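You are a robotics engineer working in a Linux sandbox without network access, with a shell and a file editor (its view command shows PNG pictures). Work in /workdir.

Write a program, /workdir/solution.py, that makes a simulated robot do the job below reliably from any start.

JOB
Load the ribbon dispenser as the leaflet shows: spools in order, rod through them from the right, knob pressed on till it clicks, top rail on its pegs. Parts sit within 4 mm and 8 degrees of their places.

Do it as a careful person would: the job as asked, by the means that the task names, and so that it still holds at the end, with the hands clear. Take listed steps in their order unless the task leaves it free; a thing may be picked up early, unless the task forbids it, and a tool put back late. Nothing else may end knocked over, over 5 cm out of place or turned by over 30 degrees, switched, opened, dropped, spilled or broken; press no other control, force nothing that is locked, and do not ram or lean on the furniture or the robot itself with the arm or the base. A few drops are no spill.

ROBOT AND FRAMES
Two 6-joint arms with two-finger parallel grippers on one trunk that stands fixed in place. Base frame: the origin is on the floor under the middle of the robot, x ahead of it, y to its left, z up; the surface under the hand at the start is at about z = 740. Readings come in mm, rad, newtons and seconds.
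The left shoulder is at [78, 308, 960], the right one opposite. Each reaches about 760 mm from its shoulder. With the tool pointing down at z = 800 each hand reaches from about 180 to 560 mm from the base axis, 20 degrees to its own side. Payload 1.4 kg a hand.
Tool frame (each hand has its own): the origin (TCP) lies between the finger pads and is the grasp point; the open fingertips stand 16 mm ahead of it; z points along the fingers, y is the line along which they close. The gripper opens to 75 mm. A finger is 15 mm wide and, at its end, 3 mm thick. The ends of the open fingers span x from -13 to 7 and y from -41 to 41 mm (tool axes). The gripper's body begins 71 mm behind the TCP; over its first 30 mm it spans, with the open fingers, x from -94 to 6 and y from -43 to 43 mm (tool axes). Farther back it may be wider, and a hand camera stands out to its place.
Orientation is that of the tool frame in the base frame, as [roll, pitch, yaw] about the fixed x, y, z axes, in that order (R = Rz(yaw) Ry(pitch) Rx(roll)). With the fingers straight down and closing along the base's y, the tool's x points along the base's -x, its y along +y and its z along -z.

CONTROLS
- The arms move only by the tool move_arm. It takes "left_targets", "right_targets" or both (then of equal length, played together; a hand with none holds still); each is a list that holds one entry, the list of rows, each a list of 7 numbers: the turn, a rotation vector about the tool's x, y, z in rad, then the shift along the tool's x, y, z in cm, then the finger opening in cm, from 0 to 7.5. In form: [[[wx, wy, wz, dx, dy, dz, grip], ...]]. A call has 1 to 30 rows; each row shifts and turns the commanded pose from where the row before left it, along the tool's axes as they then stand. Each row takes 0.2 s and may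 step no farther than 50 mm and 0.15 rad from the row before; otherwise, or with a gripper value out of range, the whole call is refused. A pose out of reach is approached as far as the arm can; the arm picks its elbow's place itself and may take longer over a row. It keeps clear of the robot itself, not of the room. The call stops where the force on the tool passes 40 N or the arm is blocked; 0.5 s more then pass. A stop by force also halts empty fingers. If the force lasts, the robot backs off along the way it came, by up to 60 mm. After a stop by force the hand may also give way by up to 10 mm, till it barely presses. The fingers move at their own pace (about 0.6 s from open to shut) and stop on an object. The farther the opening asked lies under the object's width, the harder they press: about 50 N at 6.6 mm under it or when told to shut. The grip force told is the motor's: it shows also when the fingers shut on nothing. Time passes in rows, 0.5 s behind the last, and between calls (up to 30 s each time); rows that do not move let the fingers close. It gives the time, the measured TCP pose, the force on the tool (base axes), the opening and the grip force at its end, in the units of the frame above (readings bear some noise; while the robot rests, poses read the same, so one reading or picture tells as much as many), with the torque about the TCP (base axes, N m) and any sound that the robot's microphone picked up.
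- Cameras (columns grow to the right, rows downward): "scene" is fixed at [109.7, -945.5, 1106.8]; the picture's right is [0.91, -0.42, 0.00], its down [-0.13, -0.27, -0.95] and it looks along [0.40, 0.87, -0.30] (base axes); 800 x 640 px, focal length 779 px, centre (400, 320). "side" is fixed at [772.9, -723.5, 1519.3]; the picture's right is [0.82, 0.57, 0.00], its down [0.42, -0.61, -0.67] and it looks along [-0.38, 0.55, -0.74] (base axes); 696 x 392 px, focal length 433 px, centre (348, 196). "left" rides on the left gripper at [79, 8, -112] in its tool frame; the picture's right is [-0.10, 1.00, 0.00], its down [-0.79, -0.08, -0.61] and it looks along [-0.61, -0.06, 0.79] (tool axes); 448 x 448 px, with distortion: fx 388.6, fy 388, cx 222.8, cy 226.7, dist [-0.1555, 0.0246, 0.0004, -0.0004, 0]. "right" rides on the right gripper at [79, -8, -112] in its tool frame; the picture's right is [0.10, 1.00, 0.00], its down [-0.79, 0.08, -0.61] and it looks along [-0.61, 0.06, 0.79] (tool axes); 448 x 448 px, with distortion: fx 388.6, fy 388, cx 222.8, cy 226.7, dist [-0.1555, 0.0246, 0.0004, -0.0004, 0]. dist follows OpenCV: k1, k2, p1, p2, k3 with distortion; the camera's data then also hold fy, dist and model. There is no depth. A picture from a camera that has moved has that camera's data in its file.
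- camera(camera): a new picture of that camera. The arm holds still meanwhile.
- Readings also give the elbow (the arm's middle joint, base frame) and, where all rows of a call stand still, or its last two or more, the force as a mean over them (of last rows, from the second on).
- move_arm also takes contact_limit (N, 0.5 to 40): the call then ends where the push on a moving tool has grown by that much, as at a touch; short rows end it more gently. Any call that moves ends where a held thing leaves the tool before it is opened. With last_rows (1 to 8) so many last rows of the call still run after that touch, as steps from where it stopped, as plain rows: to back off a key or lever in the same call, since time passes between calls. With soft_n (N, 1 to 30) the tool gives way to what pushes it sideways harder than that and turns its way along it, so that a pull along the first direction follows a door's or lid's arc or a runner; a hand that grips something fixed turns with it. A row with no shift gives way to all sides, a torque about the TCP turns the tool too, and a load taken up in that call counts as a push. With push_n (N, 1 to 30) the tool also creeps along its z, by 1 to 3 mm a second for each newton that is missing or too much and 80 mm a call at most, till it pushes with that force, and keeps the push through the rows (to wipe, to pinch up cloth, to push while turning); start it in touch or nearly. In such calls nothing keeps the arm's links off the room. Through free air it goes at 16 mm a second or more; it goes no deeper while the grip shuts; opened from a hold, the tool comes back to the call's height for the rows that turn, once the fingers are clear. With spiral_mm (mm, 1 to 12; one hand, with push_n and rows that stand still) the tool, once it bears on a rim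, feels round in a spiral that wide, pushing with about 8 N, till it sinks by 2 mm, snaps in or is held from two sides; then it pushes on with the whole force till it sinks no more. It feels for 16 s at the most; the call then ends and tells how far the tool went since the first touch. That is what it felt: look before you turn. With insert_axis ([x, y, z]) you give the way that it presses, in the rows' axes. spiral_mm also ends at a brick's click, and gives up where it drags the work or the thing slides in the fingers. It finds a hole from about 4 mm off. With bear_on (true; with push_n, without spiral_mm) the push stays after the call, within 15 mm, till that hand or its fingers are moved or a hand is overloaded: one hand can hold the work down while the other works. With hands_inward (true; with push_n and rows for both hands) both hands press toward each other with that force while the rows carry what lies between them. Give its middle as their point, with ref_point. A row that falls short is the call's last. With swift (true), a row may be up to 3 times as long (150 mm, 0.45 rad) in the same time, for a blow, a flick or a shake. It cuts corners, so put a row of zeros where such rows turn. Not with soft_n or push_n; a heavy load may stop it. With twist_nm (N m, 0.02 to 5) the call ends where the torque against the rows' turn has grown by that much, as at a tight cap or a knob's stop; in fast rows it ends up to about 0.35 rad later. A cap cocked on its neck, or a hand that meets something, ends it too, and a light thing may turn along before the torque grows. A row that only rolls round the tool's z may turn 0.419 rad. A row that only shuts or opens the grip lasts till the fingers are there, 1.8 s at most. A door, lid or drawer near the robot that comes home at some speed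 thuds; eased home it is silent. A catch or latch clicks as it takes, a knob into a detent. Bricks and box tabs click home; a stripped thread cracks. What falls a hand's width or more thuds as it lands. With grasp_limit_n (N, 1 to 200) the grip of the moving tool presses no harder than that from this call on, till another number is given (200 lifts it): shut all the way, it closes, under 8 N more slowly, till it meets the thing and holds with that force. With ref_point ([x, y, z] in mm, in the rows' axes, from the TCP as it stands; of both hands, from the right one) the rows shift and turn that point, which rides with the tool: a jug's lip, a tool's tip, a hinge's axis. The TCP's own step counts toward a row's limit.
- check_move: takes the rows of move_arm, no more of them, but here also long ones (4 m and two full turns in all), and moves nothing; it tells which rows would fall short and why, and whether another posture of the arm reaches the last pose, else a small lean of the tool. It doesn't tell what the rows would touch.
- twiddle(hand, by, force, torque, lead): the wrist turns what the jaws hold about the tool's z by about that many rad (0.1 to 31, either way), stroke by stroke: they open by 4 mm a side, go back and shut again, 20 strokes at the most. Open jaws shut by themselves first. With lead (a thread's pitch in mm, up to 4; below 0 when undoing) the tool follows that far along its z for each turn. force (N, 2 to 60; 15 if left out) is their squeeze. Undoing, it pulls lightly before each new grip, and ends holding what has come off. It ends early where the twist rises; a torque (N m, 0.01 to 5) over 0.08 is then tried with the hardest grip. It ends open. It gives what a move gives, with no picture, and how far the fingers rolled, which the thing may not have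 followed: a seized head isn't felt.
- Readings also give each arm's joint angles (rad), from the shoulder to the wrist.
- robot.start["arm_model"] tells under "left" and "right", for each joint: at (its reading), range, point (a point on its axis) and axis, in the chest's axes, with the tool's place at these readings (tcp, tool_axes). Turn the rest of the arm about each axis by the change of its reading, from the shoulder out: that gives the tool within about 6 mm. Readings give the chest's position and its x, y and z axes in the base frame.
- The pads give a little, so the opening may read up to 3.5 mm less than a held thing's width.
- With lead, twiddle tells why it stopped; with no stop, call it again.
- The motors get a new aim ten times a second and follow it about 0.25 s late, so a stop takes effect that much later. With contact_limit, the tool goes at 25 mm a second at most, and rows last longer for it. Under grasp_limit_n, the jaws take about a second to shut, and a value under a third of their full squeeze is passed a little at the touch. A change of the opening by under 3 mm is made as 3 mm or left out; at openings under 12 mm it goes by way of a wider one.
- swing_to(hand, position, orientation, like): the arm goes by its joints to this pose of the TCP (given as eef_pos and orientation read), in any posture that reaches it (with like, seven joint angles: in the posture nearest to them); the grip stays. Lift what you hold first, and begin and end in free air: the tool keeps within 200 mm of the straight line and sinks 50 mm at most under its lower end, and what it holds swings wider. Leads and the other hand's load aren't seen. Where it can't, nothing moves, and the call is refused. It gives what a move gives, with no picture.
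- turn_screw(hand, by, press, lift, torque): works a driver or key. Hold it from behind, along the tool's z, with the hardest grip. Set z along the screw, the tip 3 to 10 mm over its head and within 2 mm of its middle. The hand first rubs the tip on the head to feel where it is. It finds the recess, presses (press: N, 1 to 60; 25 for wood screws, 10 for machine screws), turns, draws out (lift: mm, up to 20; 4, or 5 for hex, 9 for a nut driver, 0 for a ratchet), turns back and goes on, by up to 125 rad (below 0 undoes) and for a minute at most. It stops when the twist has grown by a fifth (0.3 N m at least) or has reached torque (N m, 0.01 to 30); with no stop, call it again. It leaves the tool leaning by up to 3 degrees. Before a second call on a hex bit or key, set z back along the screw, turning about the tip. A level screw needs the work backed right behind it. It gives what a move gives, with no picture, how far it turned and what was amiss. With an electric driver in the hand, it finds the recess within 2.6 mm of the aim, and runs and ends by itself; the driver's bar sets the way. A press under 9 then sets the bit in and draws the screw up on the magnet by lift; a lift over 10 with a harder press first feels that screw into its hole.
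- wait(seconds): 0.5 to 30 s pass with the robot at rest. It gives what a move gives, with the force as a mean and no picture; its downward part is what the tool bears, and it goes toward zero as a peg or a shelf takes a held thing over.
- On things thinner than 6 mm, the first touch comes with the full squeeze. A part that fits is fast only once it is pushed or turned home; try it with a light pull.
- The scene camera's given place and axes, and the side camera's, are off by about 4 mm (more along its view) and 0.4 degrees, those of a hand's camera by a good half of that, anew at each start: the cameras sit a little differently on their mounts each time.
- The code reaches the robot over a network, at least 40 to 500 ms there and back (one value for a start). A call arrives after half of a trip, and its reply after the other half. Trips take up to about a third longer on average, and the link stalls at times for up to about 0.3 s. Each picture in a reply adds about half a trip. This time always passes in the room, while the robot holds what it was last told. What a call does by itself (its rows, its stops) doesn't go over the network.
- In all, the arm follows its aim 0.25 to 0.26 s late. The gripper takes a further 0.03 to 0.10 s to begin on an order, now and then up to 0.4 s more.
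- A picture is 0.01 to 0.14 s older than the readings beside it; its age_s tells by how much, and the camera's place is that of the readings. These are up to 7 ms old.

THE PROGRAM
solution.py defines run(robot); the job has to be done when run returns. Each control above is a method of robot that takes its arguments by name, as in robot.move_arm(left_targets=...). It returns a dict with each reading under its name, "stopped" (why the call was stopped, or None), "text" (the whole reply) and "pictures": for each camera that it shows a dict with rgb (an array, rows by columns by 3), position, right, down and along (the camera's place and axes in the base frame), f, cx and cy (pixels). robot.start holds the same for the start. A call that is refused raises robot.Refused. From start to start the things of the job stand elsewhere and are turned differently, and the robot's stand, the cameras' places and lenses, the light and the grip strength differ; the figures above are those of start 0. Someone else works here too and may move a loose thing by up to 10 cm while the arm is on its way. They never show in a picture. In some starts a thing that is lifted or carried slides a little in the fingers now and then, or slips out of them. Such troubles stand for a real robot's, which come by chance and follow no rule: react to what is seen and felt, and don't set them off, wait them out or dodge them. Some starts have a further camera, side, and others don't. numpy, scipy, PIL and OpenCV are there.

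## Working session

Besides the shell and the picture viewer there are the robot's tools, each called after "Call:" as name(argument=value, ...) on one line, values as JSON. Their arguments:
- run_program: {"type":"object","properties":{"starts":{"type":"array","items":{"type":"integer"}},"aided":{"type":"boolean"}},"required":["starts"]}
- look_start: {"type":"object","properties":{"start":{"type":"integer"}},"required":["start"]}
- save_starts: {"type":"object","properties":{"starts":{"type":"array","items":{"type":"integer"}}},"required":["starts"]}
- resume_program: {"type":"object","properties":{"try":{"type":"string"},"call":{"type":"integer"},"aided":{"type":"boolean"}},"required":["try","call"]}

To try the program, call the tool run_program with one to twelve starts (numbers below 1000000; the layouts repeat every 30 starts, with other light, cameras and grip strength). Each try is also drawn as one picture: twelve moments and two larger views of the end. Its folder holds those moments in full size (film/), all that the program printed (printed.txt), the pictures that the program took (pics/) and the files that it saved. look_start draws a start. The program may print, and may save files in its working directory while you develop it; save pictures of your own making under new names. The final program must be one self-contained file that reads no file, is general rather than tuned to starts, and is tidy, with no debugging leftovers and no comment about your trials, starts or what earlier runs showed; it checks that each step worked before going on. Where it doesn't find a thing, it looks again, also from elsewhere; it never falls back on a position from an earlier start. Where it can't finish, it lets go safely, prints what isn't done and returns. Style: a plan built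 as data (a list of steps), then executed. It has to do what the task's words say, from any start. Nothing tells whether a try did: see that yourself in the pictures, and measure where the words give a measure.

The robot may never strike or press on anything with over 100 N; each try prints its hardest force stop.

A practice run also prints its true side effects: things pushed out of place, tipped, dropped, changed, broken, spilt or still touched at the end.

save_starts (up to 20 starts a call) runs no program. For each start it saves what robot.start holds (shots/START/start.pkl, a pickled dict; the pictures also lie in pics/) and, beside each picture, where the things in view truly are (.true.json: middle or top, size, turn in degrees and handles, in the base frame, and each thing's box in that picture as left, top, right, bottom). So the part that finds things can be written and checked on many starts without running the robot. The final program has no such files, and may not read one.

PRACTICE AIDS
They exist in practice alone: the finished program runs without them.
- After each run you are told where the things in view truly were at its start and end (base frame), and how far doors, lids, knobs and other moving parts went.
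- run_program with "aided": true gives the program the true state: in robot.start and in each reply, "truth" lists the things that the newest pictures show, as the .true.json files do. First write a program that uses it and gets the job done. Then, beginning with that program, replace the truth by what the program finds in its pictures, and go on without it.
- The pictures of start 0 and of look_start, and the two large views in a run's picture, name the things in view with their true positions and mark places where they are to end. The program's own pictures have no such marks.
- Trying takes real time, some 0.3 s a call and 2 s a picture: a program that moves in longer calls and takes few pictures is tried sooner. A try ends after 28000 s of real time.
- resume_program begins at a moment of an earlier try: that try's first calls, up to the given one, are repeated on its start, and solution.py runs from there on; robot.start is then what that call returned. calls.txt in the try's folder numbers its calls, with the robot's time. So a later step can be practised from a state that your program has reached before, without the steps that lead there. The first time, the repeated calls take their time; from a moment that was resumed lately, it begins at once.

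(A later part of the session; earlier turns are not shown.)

```bash
cd /workdir; sed -n 298,440p src/d_job.py; cat src/e_plan.py
```

```text
    if arm.held in bench.fitted:
        bench.places[arm.held] = seat(bench, *SEATS[arm.held])
    elif arm.held:
        bench.note(arm.held, Fit(arm.T @ arm.in_hand, 1.0, 100, 1.0))
    arm.held = arm.way_out = None
    arm.set_grip(min(arm.opening + 16, OPEN))
    arm.move(arm.above(shifted(arm.T, away * (1, 1, 0)), arm.T[2, 3] + away[2]), step=12)
    arm.grip = OPEN


def spare_places(bench, model):
    """Where the part can be laid down: in its holder, or else on a free spot of the board."""
    home, points = bench.homes[model], points_on([(model.shapes, np.eye(4))])
    if cKDTree(points_on(bench.others(model))).query(apply(home, points))[0].min() > 8:
        yield home
    clutter = cKDTree(points_on(bench.obstacles(model)))
    spots = sorted(np.mgrid[-90:91:45, -270:271:45].reshape(2, -1).T, key=lambda spot: norm(spot - home[:2, 3]))
    for x, y in spots:
        for yaw in (0, 45, -45, 135, -135):
            T = flat_pose(x, y, 0.5 - points[:, 2].min(), yaw * DEG)
            there = apply(T, points)
            if (np.abs(there[:, :2]) < BOARD_HALF - 15).all() and clutter.query(there)[0].min() > 20:
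                yield T


def landing_for(bench, arm, model, place, grasp):
    """How the part, held at the grasp, can be set down at the place: level, a little tipped, or from just above."""
    tips = ((2.5, 15), (2.5, -15)) if model.rolls and model is not ROD else ()
    for rise, pitch in ((0, 0), *tips, (3.5, 0), (7, 0)):
        there = place @ flat_pose(0, 0, rise, 0, pitch * DEG)
        if usable := hold_for(bench, arm, model, there, [grasp]):
            return there @ usable.hand
    return None


def put_down(bench, arm, hand):
    arm.go(shifted(hand, 15 * Z))
    arm.ease(shifted(hand, Z), step=3)
    let_go(bench, arm)


def lay_ready(bench, worker, model, grasps):
    """Moves a part that lies awkwardly to where the worker can use one of the grasps on it."""
    picks = [(arm, grasp) for arm in (worker, bench.other(worker)) for grasp in SPARE_GRASPS[model]
             if hold_for(bench, arm, model, bench.places[model], [grasp])]
    goals = (place for place in spare_places(bench, model) if picks and hold_for(bench, worker, model, place, grasps))
    for place, (arm, grasp) in ((place, pick) for place in goals for pick in picks):
        if (hand := landing_for(bench, arm, model, place, grasp)) is not None:
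            bench.park(bench.other(arm))
            before = bench.places[model]
            if (grasp := look_closely(bench, arm, model, [grasp])) and before[:3, 1] @ bench.places[model][:3, 1] > 0:
                grip(bench, arm, model, grasp)
                put_down(bench, arm, hand)
            return bench.park(*[arm] * (arm is not worker))
    raise Trouble(f"no hand can get hold of the {model.name} where it lies")


def get_ready_to_grip(bench, arm, model, grasps):
    """Brings the hand over the part, after laying that ready if none of the grasps suits; gives the one to use."""
    for _ in range(4):
        if grasp := look_closely(bench, arm, model, grasps):
            return grasp
        if bench.other(arm).held:
            raise Trouble(f"the {model.name} lies awkwardly")
        lay_ready(bench, arm, model, grasps)
    raise Trouble(f"the {model.name} doesn't come to lie right")


def take(bench, arm, model, grasps):
    grip(bench, arm, model, get_ready_to_grip(bench, arm, model, grasps))


def free_hands(bench):
    """Backs the hands out of their work; a part that isn't fitted is laid down again."""
    for arm in bench.arms:
        arm.read(bench.robot.wait(seconds=0.5))
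        if not still_held(arm):
            arm.held = None
        if arm.held and arm.way_out is not None:
            way_out, arm.way_out = arm.way_out, None
            arm.move(way_out, step=8)
        if arm.held is DISPENSER:
            D = arm.T @ arm.in_hand
            arm.ease(flat_pose(*D[:2, 3], 0, yaw_of(D)) @ inverse(arm.in_hand), step=3)
        if arm.held in (None, DISPENSER, *bench.fitted):
            let_go(bench, arm)
    for arm in bench.arms:
        if model := arm.held:
            bench.park(bench.other(arm))
            grasp = Grasp(inverse(arm.in_hand), arm.grasp.width, arm.grasp.force)
            hands = (landing_for(bench, arm, model, place, grasp) for place in spare_places(bench, model))
            hand = next((hand for hand in hands if hand is not None), None)
            if hand is None:
                raise Trouble(f"there is no place to lay the {model.name} down")
            put_down(bench, arm, hand)
    bench.park(*bench.arms)


# ------------------------------------------------------------------------------------ getting ready

def find_bearings(bench):
    """Finds the board in the fixed camera's picture and sets both arms up to work in its frame."""
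    view = View(bench.robot.camera(camera="scene")["pictures"]["scene"])
    told, board = view.T, find_board(view)
    if board is None:
        raise Trouble("the board doesn't show")
    view.T = inverse(board) @ told
    doubt = carried(view.eye) @ np.diag(np.square([8, 8, 4, 0.01, 0.01, 0.02])) @ carried(view.eye).T
    pose_from_grid(view, doubt + np.diag(np.square([4, 4, 4, 0.005, 0.005, 0.005])))
    board, bench.scene_pose = told @ inverse(view.T), view.T
    bench.board = flat_pose(*board[:2, 3], BOARD_TOP, yaw_of(board))
    bench.left, bench.right = bench.arms = [Arm(bench.robot, name, bench.board) for name in ("left", "right")]


def over_slot(slot, aside, rise, tipped=False):
    """A spool's pose in the dispenser's frame with its foot so far beside and above its seat."""
    side, _, tip, _ = SPOOL_ENTRIES[slot]
    foot = (0, SEATS[SPOOLS[ORDER[slot]]][0] + side * aside, AXIS_HEIGHT - SPOOL_RADIUS + rise)
    return pose(foot, turn(X * side * tip * DEG * tipped)) @ pose(SPOOL_RADIUS * Z)


def slot_range(slot):
    """The poses between which a spool moves on its way into the slot."""
    return [over_slot(slot, 0, 0), over_slot(slot, -2, 20, True), over_slot(slot, -SPOOL_ENTRIES[slot][1], 65)]


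def workable(bench, D, spare=0.0):
    """Whether both hands can do all their work on a dispenser at D, with so many mm to spare."""
    def within(arm, T, grasp):
        hands = [shifted(D @ T @ grasp.T, spare * way) for way in ((X - Y, Y - X) if spare else (X,))]
        return (arm.reaches(*hands, bend=0.3 + 0.04 * spare)
                and all(is_free(hand, grasp.opening, clutter) for hand in hands))

    left, right, clutter = bench.left, bench.right, bench.obstacles(DISPENSER, *bench.riders())
    near = apply(inverse(D), points_on(clutter))
    beside = np.linalg.norm(np.maximum(np.abs(near[:, :2]) - (40, 95), 0), axis=1) < 20 + spare
    in_line = (np.abs(near[:, 0]) < 25) & (np.abs(near[:, 1] + 110) < 240) & (near[:, 2] > 26)
    return (-8 < yaw_of(D) / DEG < 13 and not (beside | in_line).any()
            and all(within(right, pose((0, y, AXIS_HEIGHT)), ROD_GRASP) for y in (10, -225))
            and all(within(left, T @ rolled(8), SPOOL_GRASPS[slot]) for slot in (4, 5, 0) for T in slot_range(slot))
            and within(left, pose((0, 110, AXIS_HEIGHT)), KNOB_GRASP)
            and all(within(right, pose(z * Z), RAIL_GRASPS[0]) for z in (RAIL_HEIGHT, 105)))



# --------------------------------------------------------------------------------------------- the plan

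@dataclass
class Step:
    name: str
    action: object
    arguments: tuple = ()
    on_dispenser: bool = True
    tries: int = 5


PLAN = [
    Step("find the board", find_bearings, on_dispenser=False),
    Step("find the parts", Bench.survey, on_dispenser=False, tries=2),
    Step("turn the dispenser to face the robot", set_up_dispenser, on_dispenser=False),
    *(Step(f"load the {colour} spool", load_spool, (colour, slot)) for slot, colour in enumerate(ORDER)),
    Step("lay the knob ready", prepare_knob),
    Step("push the rod through", insert_rod),
    Step("press the knob on", press_knob),
    Step("centre the rod", centre_rod),
    Step("put the rail on its pegs", fit_rail),
    Step("check the whole", inspect, tries=2),
]


def recover(bench, step):
    """Frees the hands and takes stock, so that the step can begin afresh."""
    if bench.homes:
        free_hands(bench)
        bench.survey()
    if step.on_dispenser and not workable(bench, bench.places[DISPENSER]):
        set_up_dispenser(bench)


def attempt(bench, step):
    for count in range(step.tries):
        try:
            if count:
                recover(bench, step)
            step.action(bench, *step.arguments)
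            return True
        except (Trouble, np.linalg.LinAlgError) as trouble:
            print(f"{step.name}: {trouble}")
    return False


def stand_down(bench):
    """Lays down what the hands hold and takes them away."""
    for _ in range(3):
        try:
            return bench.arms and free_hands(bench)
        except Trouble as trouble:
            print(f"freeing the hands: {trouble}")


def carry_out(bench, steps):
    for index, step in enumerate(steps):
        if not attempt(bench, step):
            stand_down(bench)
            print("Not done:", "; ".join(step.name for step in steps[index:]))
            return


def run(robot):
    carry_out(Bench(robot), PLAN)
```

```bash
cd /workdir; cat src/b_vision.py
```

```text
# ------------------------------------------------------------------------------ the parts and the hand

BOARD_HALF = np.array([160.0, 380.0])
BOARD_TOP = 746.0
GRID = 25.4
CELLS = GRID * np.mgrid[-2:3, -2:3, 0:1].reshape(3, -1).T

AXIS_HEIGHT = 40.6
PLATE_INSIDE, PLATE_OUTSIDE = 79.5, 91.5
PEG_PLACE = 85.5
SLOT_PITCH = 27.0
SPOOL_RADIUS = 25.0
ROD_TIP, ROD_MIDDLE, KNOB_ON_ROD = 110.0, -2.5, 108.0
RAIL_HEIGHT = 78.5

# How far a guess may be off along and about x, y and z: for a part that rests in a known way, for one that
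# lies anyhow, and for one that sits in the dispenser.
LEVEL = [8, 8, 0.3, 0.005, 0.005, 0.15]
ASKEW = [8, 8, 3, 0.08, 0.08, 0.15]
SEATED = [1, 3, 0.3, 0.005, 0.005, 0.01]
ALL_CHANNELS = np.eye(3, dtype=np.float32)
REDNESS = np.float32([[1.0], [-0.5], [-0.5]])


@dataclass(eq=False)
class Model:
    """A part, with its long axis along y.

    rests lists the heights of its middle and the pitches (degrees) with which it may lie, first in its holder
    and then on the bare board; perches those on top of the dispenser.  Its edges are sought in the given mix
    of colour channels.
    """
    name: str
    shapes: list
    colour: str
    spacing: float
    rests: tuple = ((0, 0),)
    perches: tuple = ()
    holder: tuple = ()
    channels: np.ndarray = field(default_factory=lambda: ALL_CHANNELS)
    turn_step: float = 12 * DEG
    turn_span: float = np.pi
    rolls: bool = False
    two_way: bool = False

    def stances(self, height, pitch):
        span = 0.1 if pitch == 90 else 2 * np.pi if pitch else self.turn_span
        return [flat_pose(0, 0, height, yaw, pitch * DEG) for yaw in np.arange(0, span - 0.01, self.turn_step)]

    @cached_property
    def surface(self):
        """Points on the coloured shapes, their normals and their colours."""
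        patches = [(points, normals, [shape.colour] * len(points)) for shape in self.shapes if shape.colour
                   for points, normals in shape.surface(2 * self.spacing)]
        return [np.concatenate(part) for part in zip(*patches)]


def blocks(x, y, half_x, half_y, top):
    """A holder: two blocks on the board, one at x, y and one opposite."""
    return [Box((k * x - half_x, k * y - half_y, 0), (k * x + half_x, k * y + half_y, top)) for k in (-1, 1)]


def spool_model(colour):
    shapes = [Round((0, 0, 0), 1, 19.2, 23.5, colour, rims=())]
    for side in (-1, 1):
        shapes += [Round((0, side * 10.35, 0), 1, 1.4, SPOOL_RADIUS, "wood"),
                   Round((0, side * 11.06, 0), 1, 0, 22, "wood", drawn=False),
                   Round((0, side * 11.06, 0), 1, 0, 15, colour, drawn=False),
                   *(Round((0, side * 11.06, 0), 1, 0, radius) for radius in (7.8, 11, 19))]
    return Model(f"{colour} spool", shapes, colour, 3.5, ((27.6, 0), (25, 0), (11, 90), (16.5, 77)),
                 ((AXIS_HEIGHT, 0), (54, 0), (52, 35), (41, 90)), blocks(17.5, 0, 1.5, 12, 9),
                 turn_step=30 * DEG, rolls=True, two_way=True)


def dispenser_model():
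    shapes = [Box((-40, -95, 0), (40, 95, 13.6), "cream")]
    shapes += [Box((-29.8, k * SLOT_PITCH - 1.35, 13.6), (29.8, k * SLOT_PITCH + 1.35, 29.6), "wood")
               for k in range(-2, 3)]
    for side in (-1, 1):
        near, far = sorted((side * PLATE_INSIDE, side * PLATE_OUTSIDE))
        shapes += [Box((-31.9, near, 13.6), (31.9, far, 73.8), "cream"),
                   Round((0, side * PEG_PLACE, 79), 2, 10, 3, rims=()),
                   Round((0, near, AXIS_HEIGHT), 1, 0, 9.5), Round((0, far, AXIS_HEIGHT), 1, 0, 9.5),
                   Round((side * 18, 0, 18), 1, 2 * PLATE_INSIDE, 4, "wood", rims=())]
    return Model("dispenser", shapes, "cream", 5.0)


DISPENSER = dispenser_model()
ROD = Model("rod", [Round((0, -99, 0), 1, 18, 10.7, "black"), Round((0, 3, 0), 1, 186, 4, "wood", rims=()),
                    Round((0, 104, 0), 1, 8, 2.8, "wood", rims=()), Round((0, 109.6, 0), 1, 0, 1.7),
                    Round((0, -110, 0), 1, 0, 8.5)], "wood", 3.0, ((20, 0), (7.5, -2)), ((39, 1), (30, 7)),
            blocks(0, 70, 10.5, 3, 23), turn_step=6 * DEG, turn_span=2 * np.pi, rolls=True)
KNOB = Model("knob", [Round((0, 0, 0), 1, 16, 11, "red"), Round((0, -9, 0), 1, 2, 9, end_radius=11, rims=(-1,)),
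                      Round((0, 9, 0), 1, 2, 11, end_radius=9, rims=(1,)),
                      *(Round((0, y, 0), 1, 0, 6.5, "red", drawn=False) for y in (-10, 10))], "red", 2.0,
             ((17, 0), (11, 0), (10, 90)), ((AXIS_HEIGHT, 0),), blocks(9, 0, 1.5, 7, 9),
             turn_step=30 * DEG, rolls=True)
RAIL = Model("rail", [Box((-14, -98, -4.5), (14, 98, 4.5), "red"), Round((0, -PEG_PLACE, 4.5), 2, 0, 3.5),
                      Round((0, PEG_PLACE, 4.5), 2, 0, 3.5)], "red", 3.0, ((11.4, 0), (4.5, 0)),
             ((RAIL_HEIGHT, 0), (89, 0), (70, 0)), blocks(0, 60, 11, 3, 7), REDNESS, two_way=True)

# A finger's outline as its hand's camera sees it, from the wedge round the tip to the back of the finger:
# tool x, distance outward from the gripping face, tool z.
FINGER = np.array([(-60, 2.6, -41), (-41.0, 1.75, -24.1), (-26.8, 0.8, -8.7), (-19.4, 0.3, -1.2),
                   (-12.7, 0.2, 7.0), (-5.2, 0.25, 15.5), (5.5, 0.2, 15.9), (6.3, 2.8, 14.9), (6.3, 5.3, 2.2),
                   (6.3, 8.5, -14.0), (6.3, 10.3, -19.0), (6.3, 15.1, -30.6), (6.3, 21.8, -45.8),
                   (6.3, 27, -57), (6.3, 27, -75), (-40, 3, -70)])


def finger(side, opening):
    return FINGER * (1, side, 1) + side * opening / 2 * Y


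def hand_points(opening):
    """Points on the outside of a hand, in its tool frame: the fingers, the gripper's body and the camera."""
    shares = spread(0, 1, 0.25)[:, None, None]
    fingers = [(outline[:-1] + shares * np.diff(outline, axis=0)).reshape(-1, 3)
               for outline in (finger(-1, opening), finger(1, opening))]
    body = np.mgrid[-94:7:20, -43:44:21.5, -71:-70].reshape(3, -1).T
    camera = [(x, y, z) for x, z in ((62, -125), (96, -99), (110, -117)) for y in range(-30, 31, 15)]
    return np.vstack([*fingers, body, camera])


@dataclass
class FingerEnds:
    opening: float
    drawn: bool = True
    colour: str = None

    def edges(self, eye, spacing):
        for side in (-1, 1):
            corners = finger(side, self.opening)[1:13]
            for a, b in zip(corners, corners[1:]):
                share = spread(0, 1, spacing / norm(b - a))[:, None]
                yield a + share * (b - a), np.tile(unit(b - a), (len(share), 1))

    def blocks(self, points, eye):
        return np.zeros(len(points), bool)


# ------------------------------------------------------------------------------------------- pictures

# log(R/G) and log(B/G) against the board's grey, their spreads, and the range of log brightness.
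COLOURS = {
    "cream": (0.09, -0.13, 0.06, 0.07, -0.9, 9), "wood": (0.22, -0.32, 0.08, 0.11, -1.2, 9),
    "red": (1.2, 0.06, 0.4, 0.2, -9, 9), "pink": (0.43, 0.08, 0.13, 0.1, -0.45, 9),
    "green": (-0.32, -0.46, 0.18, 0.18, -9, 9), "blue": (-0.23, 0.42, 0.15, 0.18, -9, 9),
    "yellow": (0.24, -1.15, 0.15, 0.35, -9, 9), "white": (0.06, -0.07, 0.07, 0.08, 0.1, 9),
    "black": (0.09, -0.05, 0.09, 0.1, -9, -0.3),
}


class View:
    """A picture with its camera.  T is the camera's pose, first as told and then in the board's frame."""

    def __init__(self, picture):
        self.rgb = np.asarray(picture["rgb"], np.float32)
        self.size = np.array(self.rgb.shape[1::-1])
        self.focal = np.array([picture["f"], picture.get("fy", picture["f"])], float)
        self.centre = np.array([picture["cx"], picture["cy"]]) - 0.5
        self.dist = np.array(picture.get("dist", np.zeros(5)), float)
        axes = np.array([picture["right"], picture["down"], picture["along"]]).T
        self.T = pose(picture["position"], turn(rotvec(axes)))
        self.clear = np.ones(self.rgb.shape[:2], bool)
        self.grey = np.log([140.0, 140.0, 140.0])
        self.maps = {}

    @property
    def eye(self):
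        return self.T[:3, 3]

    def pixels(self, local):
        x, y = (local[..., k] / np.maximum(local[..., 2], 1) for k in (0, 1))
        k1, k2, p1, p2, k3 = self.dist
        r = np.minimum(x * x + y * y, 1.5)
        radial = 1 + r * (k1 + r * (k2 + r * k3))
        return np.stack([x * radial + 2 * p1 * x * y + p2 * (r + 2 * x * x),
                         y * radial + p1 * (r + 2 * y * y) + 2 * p2 * x * y], -1) * self.focal + self.centre

    def project(self, points):
        """The pixels of points, and which of them lie in the picture and clear of the camera's own hand."""
        local = (points - self.eye) @ self.T[:3, :3]
        uv = self.pixels(local)
        inside = (local[..., 2] > 30) & (uv > 4).all(-1) & (uv < self.size - 5).all(-1)
        return uv, inside & self.pick(self.clear, uv)

    def pick(self, image, uv):
        at = np.clip(uv + 0.5, 0, self.size - 1).astype(int)
        return image[at[..., 1], at[..., 0]]

    def rays(self, uv):
        K = np.array([[self.focal[0], 0, self.centre[0]], [0, self.focal[1], self.centre[1]], [0, 0, 1]])
        flat = cv2.undistortPointsIter(np.asarray(uv, float).reshape(-1, 1, 2), K, self.dist, None, None,
                                       (cv2.TERM_CRITERIA_COUNT, 12, 0))[:, 0]
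        return np.c_[flat, np.ones(len(flat))]

    def mask_hand(self, mount, opening):
        """Marks the pixels that the camera's own hand covers."""
        covered = np.zeros(self.clear.shape, np.uint8)
        body = np.array([(x, y, z) for x, z in ((-8, -52), (20, -100)) for y in np.linspace(-70, 70, 8)])
        body[8:] = body[:7:-1]
        for outline in (finger(-1, opening), finger(1, opening), body):
            cv2.fillPoly(covered, [np.round(self.pixels(apply(inverse(mount), outline))).astype(np.int32)], 1)
        self.clear = cv2.dilate(covered, np.ones((9, 9))) == 0

    def mask_balls(self, centres, radius):
        """Marks the pixels that balls round the centres cover."""
        covered, local = np.zeros(self.clear.shape, np.uint8), apply(inverse(self.T), centres)
        for (u, v), depth in zip(self.pixels(local), local[:, 2]):
            if depth > radius:
                cv2.circle(covered, (int(u), int(v)), int(self.focal[0] * radius / depth), 1, -1)
        self.clear = covered == 0

    def balance(self):
        """Takes the board's colour as the reference for all others."""
        spots = np.mgrid[-150:151:8, -370:371:8, 0:1].reshape(3, -1).T
        uv, ok = self.project(spots)
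        if ok.sum() > 30:
            logs = np.log(self.pick(cv2.blur(self.rgb, (3, 3)), uv[ok]) + 10)
            tint = logs - logs.mean(1, keepdims=True)
            bluest = tint[:, 2] - tint[:, 0] >= np.percentile(tint[:, 2] - tint[:, 0], 50)
            self.grey = np.median(tint[bluest], 0) + np.percentile(logs[bluest].mean(1), 60)
            self.maps = {}

    def likeness(self, colour):
        """How much each pixel looks like the named colour, from 0 to 1."""
        if colour not in self.maps:
            logs = np.log(cv2.GaussianBlur(self.rgb, (0, 0), 0.8) + 10) - self.grey
            a, b, spread_a, spread_b, darkest, brightest = COLOURS[colour]
            level = logs.mean(2)
            far = (((logs[..., 0] - logs[..., 1] - a) / spread_a) ** 2
                   + ((logs[..., 2] - logs[..., 1] - b) / spread_b) ** 2
                   + ((level - np.clip(level, darkest, brightest)) / 0.12) ** 2)
            self.maps[colour] = (1 / (1 + (far / 2.5) ** 3)).astype(np.float32)
        return self.maps[colour]


# ------------------------------------------------------------------- a camera's pose from the board's grid

def grid_marks(view):
    """Points on thin, faintly bright lines, and the lines' directions there."""
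    level = np.log(view.rgb.mean(2) + 20)
    angles = np.arange(12) * np.pi / 12
    rows, columns = np.mgrid[-10:11, -10:11]
    ridge, offset = [], []
    for c, s in zip(np.cos(angles), np.sin(angles)):
        kernel = np.exp(-(columns * c + rows * s) ** 2 / 1.6 - (rows * c - columns * s) ** 2 / 32)
        smooth = cv2.filter2D(level, -1, kernel / kernel.sum(), borderType=cv2.BORDER_REPLICATE)
        a, b, near_a, near_b = (cv2.warpAffine(smooth, np.float32([[1, 0, -d * c], [0, 1, -d * s]]),
                                               level.shape[::-1], borderMode=cv2.BORDER_REPLICATE)
                                for d in (3, -3, 1, -1))
        ridge.append(smooth - (a + b) / 2 - np.abs(a - b) / 2)
        offset.append((near_a - near_b) / 2 / np.maximum(2 * smooth - near_a - near_b, 1e-6))
    ridge = np.array(ridge)
    best = ridge.argmax(0)
    offset = np.take_along_axis(np.array(offset), best[None], 0)[0]
    soft = cv2.GaussianBlur(view.rgb, (0, 0), 1.5)
    plain = cv2.morphologyEx(np.log(soft.mean(2) + 20), cv2.MORPH_GRADIENT, np.ones((7, 7))) < 0.22
    grain = cv2.blur(np.abs(cv2.GaussianBlur(level, (0, 0), 0.8) - cv2.GaussianBlur(level, (0, 0), 2)), (21, 21))
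    ok = ((ridge.max(0) > np.clip(1.6 * grain, 0.012, 0.024)) & (np.abs(offset) < 0.6) & plain & view.clear
          & (np.ptp(soft, axis=2) < 0.25 * (soft.max(2) + 10)))
    ok[:5] = ok[-5:] = ok[:, :5] = ok[:, -5:] = False
    _, labels, stats, _ = cv2.connectedComponentsWithStats(ok.astype(np.uint8))
    v, u = np.nonzero(ok & (stats[:, 2:4].max(1) >= 9)[labels])
    best = best[v, u]
    before, top, after = (ridge[(best + k) % 12, v, u] for k in (-1, 0, 1))
    angle = angles[best] + np.pi / 24 * (after - before) / np.maximum(2 * top - before - after, 1e-6)
    across = np.c_[np.cos(angles[best]), np.sin(angles[best])]
    return np.c_[u, v] + offset[v, u, None] * across, np.c_[-np.sin(angle), np.cos(angle)]


def level_with_grid(T, planes):
    """Turns the camera till the planes through its marks hold the grid's two directions."""
    for scale in (0.15, 0.1, 0.07, 0.05, 0.04, 0.03, 0.03):
        normals = planes @ T[:3, :3].T
        family = np.abs(normals[:, :2]).argmin(1)
        error = normals[np.arange(len(normals)), family]
        J, weight = np.cross(normals, np.eye(3)[family]), 1 / (1 + (error / scale) ** 2) ** 2
        step = -np.linalg.solve(J.T @ (J * weight[:, None]) + 0.3 * np.eye(3), J.T @ (weight * error))
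        T = nudged(T, np.r_[0, 0, 0, step])
    return T


def phase_with_grid(T, rays, family):
    """Sets the camera's height and shift so that the marks fall on grid lines."""
    heights, trials = T[2, 3] + np.arange(-25, 25, 1.5), []
    for lean in np.mgrid[0:1, 0:1, 0:1, -1:2, -1:2, 0:1].reshape(6, -1).T * 0.01:
        leaned = nudged(T, lean)
        way = rays @ leaned[:3, :3].T
        slope = way[np.arange(len(way)), family] / -way[:, 2]
        waves = np.array([np.exp(2j * np.pi / GRID * heights[:, None] * slope[family == k]).sum(1) for k in (0, 1)])
        best = np.abs(waves).sum(0).argmax()
        shift = wrapped(-np.angle(waves[:, best]) / (2 * np.pi) * GRID - T[:2, 3], GRID)
        trials.append((np.abs(waves[:, best]).sum(), shifted(leaned, np.r_[shift, heights[best] - T[2, 3]])))
    return max(trials, key=lambda trial: trial[0])[1]


def snap_to_grid(view, T, rays, family, prior, information):
    """Least squares of the marks against the grid; gives the pose, its information and the marks that agree."""
    index = np.arange(len(rays))
    for scale in (4, 3, 2, 1.5, 1, 0.7, 0.7, 0.7):
        way = rays @ T[:3, :3].T
        reach = -T[2, 3] / way[:, 2]
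        normal = np.eye(3)[family]
        normal[:, 2] = -way[index, family] / way[:, 2]
        pixel = view.focal[0] / reach / np.linalg.norm(normal, axis=1)
        error = wrapped(T[family, 3] + way[index, family] * reach, GRID) * pixel
        J = np.c_[normal, np.cross(way * reach[:, None], normal)] * pixel[:, None]
        weight = 0.5 / (1 + (error / scale) ** 2) ** 2
        H = J.T @ (J * weight[:, None]) + information
        T = nudged(T, np.linalg.solve(H, information @ gap(T, prior) - J.T @ (weight * error)))
    return T, H, np.abs(error) < 1


def outline_points(inset):
    """Points round the board, inset from its edge, and the axis that each one's edge lies across."""
    points, across = [], []
    for axis in (0, 1):
        for side in (-1, 1):
            along = spread(25 - BOARD_HALF[1 - axis], BOARD_HALF[1 - axis] - 25, 8)[:, None]
            points.append(side * (BOARD_HALF[axis] - inset) * np.eye(3)[axis] + along * np.eye(3)[1 - axis])
            across += [axis] * len(along)
    return np.vstack(points), np.array(across)


def outline_votes(view, shifts):
    """For each shift of the board and each point of its outline: 1 where the picture shows dark board inside and
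    light table outside, -0.5 where it shows the same on both sides."""
    level = cv2.GaussianBlur(view.rgb.mean(2), (0, 0), 1)
    (inner, inner_ok), (outer, outer_ok) = (view.project(outline_points(inset)[0] + shifts[:, None])
                                            for inset in (5, -9))
    inner, outer = view.pick(level, inner), view.pick(level, outer)
    return (inner_ok & outer_ok & (inner > 45)) * ((outer > 1.3 * inner) - 0.5 * (np.abs(outer - inner) < 0.1 * inner))


def pose_from_grid(view, covariance):
    """Corrects view.T by the grid.  Gives the covariance left, or None where too little of the grid shows."""
    prior, information = view.T, np.linalg.inv(covariance)
    uv, direction = grid_marks(view)
    if len(uv) < 120:
        return None
    rays = view.rays(uv)
    planes = unit(np.cross(rays, view.rays(uv + direction)))
    fits = []
    for afresh in (False, True):
        T = level_with_grid(prior, planes) if afresh else prior
        normals, way = np.abs(planes @ T[:3, :3].T), rays @ T[:3, :3].T
        spots = T[:2, 3] - way[:, :2] * T[2, 3] / np.minimum(way[:, 2:], -0.1)
        usable = (normals[:, :2].min(1) < 0.15) & (way[:, 2] < -0.25) & (np.abs(spots) < BOARD_HALF + 20).all(1)
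        family = normals[usable, :2].argmax(1)
        if usable.sum() < 100:
            continue
        if afresh:
            T = phase_with_grid(T, rays[usable], family)
        T, H, agree = snap_to_grid(view, T, rays[usable], family, T, 0.05 * information)
        if agree.mean() > 0.55 and min(agree[family == k].sum() for k in (0, 1)) > 25:
            fits.append((agree.sum(), T, H, rays[usable], family))
        if agree.mean() > 0.85 and fits:
            break
    if not fits:
        return None
    _, view.T, H, rays, family = max(fits, key=lambda fit: fit[0])
    misses = gap(prior, view.T) + np.c_[CELLS, 0 * CELLS]
    doubt = np.einsum("ij,jk,ik->i", misses, np.linalg.inv(covariance + np.linalg.inv(H)), misses)
    cell = CELLS[(doubt - outline_votes(view, -CELLS).sum(1) / 2).argmin()]
    T, H, agree = snap_to_grid(view, shifted(view.T, cell), rays, family, prior, information)
    view.T = T if agree.mean() > 0.5 else prior
    return np.linalg.inv(H) if agree.mean() > 0.5 else None


def find_board(view):
    """The board's pose in the base frame from a fixed camera's picture, or None."""
    told, trials = view.T, []
    shifts = np.mgrid[250:620:6, -350:250:6, 0:1].reshape(3, -1).T
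    across = outline_points(0)[1]
    for yaw in np.arange(-12, 13, 1.5) * DEG:
        frame = flat_pose(0, 0, BOARD_TOP, yaw)
        view.T = inverse(frame) @ told
        votes = outline_votes(view, shifts) > 0
        score = np.sqrt(votes[:, across == 0].sum(1)) + np.sqrt(votes[:, across == 1].sum(1))
        trials.append((score.max(), frame @ pose(shifts[score >= score.max() - 0.05].mean(0))))
    view.T = told
    score, board = max(trials, key=lambda trial: trial[0])
    return board if score > 9 else None


# ---------------------------------------------------------------------------------- finding and measuring

def thinned(points, count):
    return points[np.linspace(0, len(points) - 1, min(count, len(points))).astype(int)]


def colour_samples(model, eye):
    """Points that should show each of the model's colours to this eye, and points beside the model."""
    points, normals, colours = model.surface
    facing, alone = (unit(eye - points) * normals).sum(1), [(model.shapes, np.eye(4))]
    front = thinned(np.nonzero(facing > 0.3)[0], 260)
    beside = thinned((points + 6 * normals)[np.abs(facing) < 0.5], 160)
    shown = ~hidden(np.vstack([points[front], beside + 300 * unit(beside - eye)]), eye, alone)
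    front, beside = front[shown[:len(front)]], beside[shown[len(front):]]
    groups = {None: beside, **{colour: points[front[colours[front] == colour]] for colour in set(colours[front])}}
    return {colour: thinned(part, 45) for colour, part in groups.items() if len(part)}


def colour_scores(model, views, R, centres, others=(), in_sight=0.6):
    """How well the model, turned by R and put at each of the centres, matches the colours in the views.

    It counts against a place where less than the share in_sight of a colour can be seen.
    """
    sums, counts = {}, {}
    probes = thinned(centres, 20)[:, None] + thinned(model.surface[0], 30) @ R.T
    for view in views:
        if not view.project(probes)[1].any():
            continue
        for colour, points in colour_samples(model, (view.eye - centres.mean(0)) @ R).items():
            spots = (centres[:, None] + points @ R.T).astype(np.float32)
            uv, ok = view.project(spots)
            ok &= ~hidden(spots[0], view.eye, others)
            sums[colour] = sums.get(colour, 0) + (view.pick(view.likeness(colour or model.colour), uv) * ok).mean(1)
            counts[colour] = counts.get(colour, 0) + ok.mean(1)
    shares = {colour: (sums[colour] + 0.01) / np.maximum(counts[colour] + 0.02, in_sight) for colour in sums}
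    beside = shares.pop(None, 0)
    if not shares:
        return np.zeros(len(centres))
    return np.prod(list(shares.values()), axis=0) ** (1 / len(shares)) * (1 - 0.8 * beside)


def search(model, views, stances, middle, half, step, others=()):
    """The free places within half of middle where the model, in one of the stances, best matches the colours."""
    spots = np.array([(middle[0] + x, middle[1] + y, 0) for x in spread(-half[0], half[0], step)
                      for y in spread(-half[1], half[1], step)])
    if stances[0][2, 3] < 29:
        spots = spots[~hidden(spots + Z, 1e5 * Z, others)]
    hits, seen = np.zeros(len(spots)), np.zeros(len(spots))
    for view in views:
        uv, ok = view.project(spots + stances[0][2, 3] * Z)
        hits += ok * view.pick(cv2.dilate(view.likeness(model.colour), np.ones((21, 21))), uv)
        seen += ok
    spots = spots[hits >= 0.4 * np.maximum(seen, 0.1 * (len(spots) > 200))]
    tiles = np.floor((spots[:, :2] - middle[:2] + 60) / 120) @ (1, 100)
    trials = []
    for tile in np.unique(tiles):
        for stance in stances:
            centres = spots[tiles == tile] + stance[2, 3] * Z
            scores = colour_scores(model, views, stance[:3, :3], centres)
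            trials += [(scores[k], pose(centres[k], stance[:3, :3])) for k in np.argsort(-scores)[:12]]
    peaks = []
    for _, T in sorted(trials, key=lambda trial: -trial[0]):
        if len(peaks) < 6 and all(norm(gap(T, peak) * (1, 1, 1, 40, 40, 40)) > 2.2 * step for peak in peaks):
            peaks.append(T)
    return peaks


def edge_offsets(view, image, uv, normals, reach):
    """How far along each normal the picture's nearest clear edge lies, and whether there is one."""
    steps = np.arange(-reach - 2, reach + 2.01, 0.5)
    profile = 0
    for aside in (-1.5, -0.5, 0.5, 1.5):
        at = ((uv + aside * normals[:, ::-1] * (1, -1))[:, None] + steps[:, None] * normals[:, None]).astype("f4")
        profile = profile + np.atleast_3d(cv2.remap(image, at[..., 0], at[..., 1], cv2.INTER_LINEAR)) / 4
    slope = np.linalg.norm(profile[:, 4:-2] - profile[:, 2:-4], axis=2)
    rise = np.linalg.norm(profile[:, 7:-1] - profile[:, 1:-7], axis=2)
    before, top, after = slope[:, :-2], slope[:, 1:-1], slope[:, 2:]
    merit = ((top >= after) & (top > before) & ((top > 8) | (rise > 12))) * np.minimum(top, 40)
    merit = merit * np.exp(-1.5 * (steps[4:-4] / reach) ** 2)
    best = (np.arange(len(uv)), merit.argmax(1))
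    fraction = (after - before)[best] / 4 / np.maximum((2 * top - before - after)[best], 1e-3)
    return steps[4:-4][best[1]] + fraction, merit[best] > 0


@dataclass
class Fit:
    """A model's pose in some views: support is the share of its edge points that the pictures show, and merit
    that share times the match of the colours.  A fit that lies where the part was expected needs less proof."""
    T: np.ndarray
    support: float
    points: int
    merit: float = 0.0
    as_expected: bool = False

    @property
    def sure(self):
        support = self.support + 0.1 * self.as_expected
        return self.points >= 20 and support >= 0.54 and self.merit >= max(0.03, (0.7 - support) / 0.6)

    @property
    def clear(self):
        return self.merit >= 0.35 and self.support >= 0.72 and self.points >= 50


def fit_edges(model, views, guess, freedom, axes=np.eye(3), others=(), reach=8):
    """Moves the model from the guess till its edges lie on those in the views.

    freedom tells how far the guess may be off along and about the given axes; others may hide the model.
    """
    basis = np.kron(np.eye(2), axes)
    information = basis @ np.diag(1 / np.square(freedom)) @ basis.T
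    images = [view.rgb @ model.channels for view in views]
    T, error, count = guess, np.zeros(0), 0
    for span in [r for r in (16, 12, 8, 6, 4, 3, 2, 2) if r <= reach]:
        rows, offsets, count = [], [], 0
        for view, image in zip(views, images):
            eye = apply(inverse(T), view.eye)
            points, tangents = (np.vstack(part) for part in zip(
                *(edge for shape in model.shapes if shape.drawn for edge in shape.edges(eye, model.spacing))))
            points, tangents = apply(T, points), tangents @ T[:3, :3].T
            uv, ok = view.project(points)
            ok &= ~hidden(points, view.eye, [(model.shapes, T), *others])
            if ok.any():
                points, uv = points[ok], uv[ok]
                normals = unit(view.project(points + 0.1 * tangents[ok])[0] - uv)[:, ::-1] * (1, -1)
                pull = np.stack([((view.project(points + 0.1 * e)[0] - uv) * normals).sum(1) for e in np.eye(3)], 1)
                offset, found = edge_offsets(view, image, uv, normals, span)
                rows.append(10 * np.c_[pull, np.cross(points - T[:3, 3], pull)][found])
                offsets.append(offset[found])
                count += ok.sum()
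        if not rows:
            return Fit(guess, 0.0, 0)
        J, offset, step = np.vstack(rows), np.concatenate(offsets), np.zeros(6)
        for scale in np.array([1.0, 0.6, 0.4, 0.3, 0.3]) * span:
            weight = 0.5 / (1 + ((offset - J @ step) / scale) ** 2) ** 2
            step = np.linalg.solve(J.T @ (J * weight[:, None]) + information,
                                   J.T @ (weight * offset) + information @ gap(T, guess))
        T, error = nudged(T, step), offset - J @ step
    return Fit(T, float((np.abs(error) < 1).sum() / max(count, 1)), int(count))


def measure(model, views, guess, freedom, others=(), in_sight=0.0, **options):
    """Fits the model near the guess and rates the fit by the colours too."""
    fit = fit_edges(model, views, guess, freedom, others=others, **options)
    fit.merit = fit.support * colour_scores(model, views, fit.T[:3, :3], fit.T[None, :3, 3], others, in_sight)[0]
    return fit


def find(model, views, rests, middle, half, others=()):
    """The best fit of the model in one of the rests within half of middle; a clear fit ends the search."""
    fits, step = [Fit(np.eye(4), 0.0, 0)], 2 * model.spacing
    for rest in rests:
        stances = model.stances(*rest)
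        peaks = search(model, views, stances, middle, half, step, others)
        guesses = [shifted(stance, peak[:3, 3] * (1, 1, 0))
                   for peak in peaks[:1] for stance in stances if len(stances) <= 6]
        for peak in peaks:
            finer = [nudged(peak, np.r_[0, 0, 0, Z * k * model.turn_step / 4]) for k in range(-2, 3)]
            guesses += search(model, views, finer, peak[:3, 3], (step, step), step / 3)[:1]
        freedom = LEVEL if rest == model.rests[0] else ASKEW
        fits += [measure(model, views, guess, freedom, others, 0.6) for guess in guesses]
        if any(fit.clear for fit in fits):
            break
    return max(fits, key=lambda fit: fit.merit)


def camera_mount(view, told, opening):
    """Where a hand's camera truly sits in its tool frame, from the outline of the fingers; or None."""
    placed, clear = view.T, view.clear
    view.T, view.clear = told, np.ones_like(clear)
    model = Model("fingers", [FingerEnds(opening)], "black", 1.0)
    fits = [fit_edges(model, [view], pose(shift), [4, 4, 4, 0.003, 0.003, 0.003], reach=12)
            for shift in np.vstack([np.zeros(3), 4 * np.eye(3), -4 * np.eye(3)])]
    view.T, view.clear = placed, clear
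    best = max(fits, key=lambda fit: fit.support)
    return inverse(best.T) @ told if best.support > 0.6 else None
```

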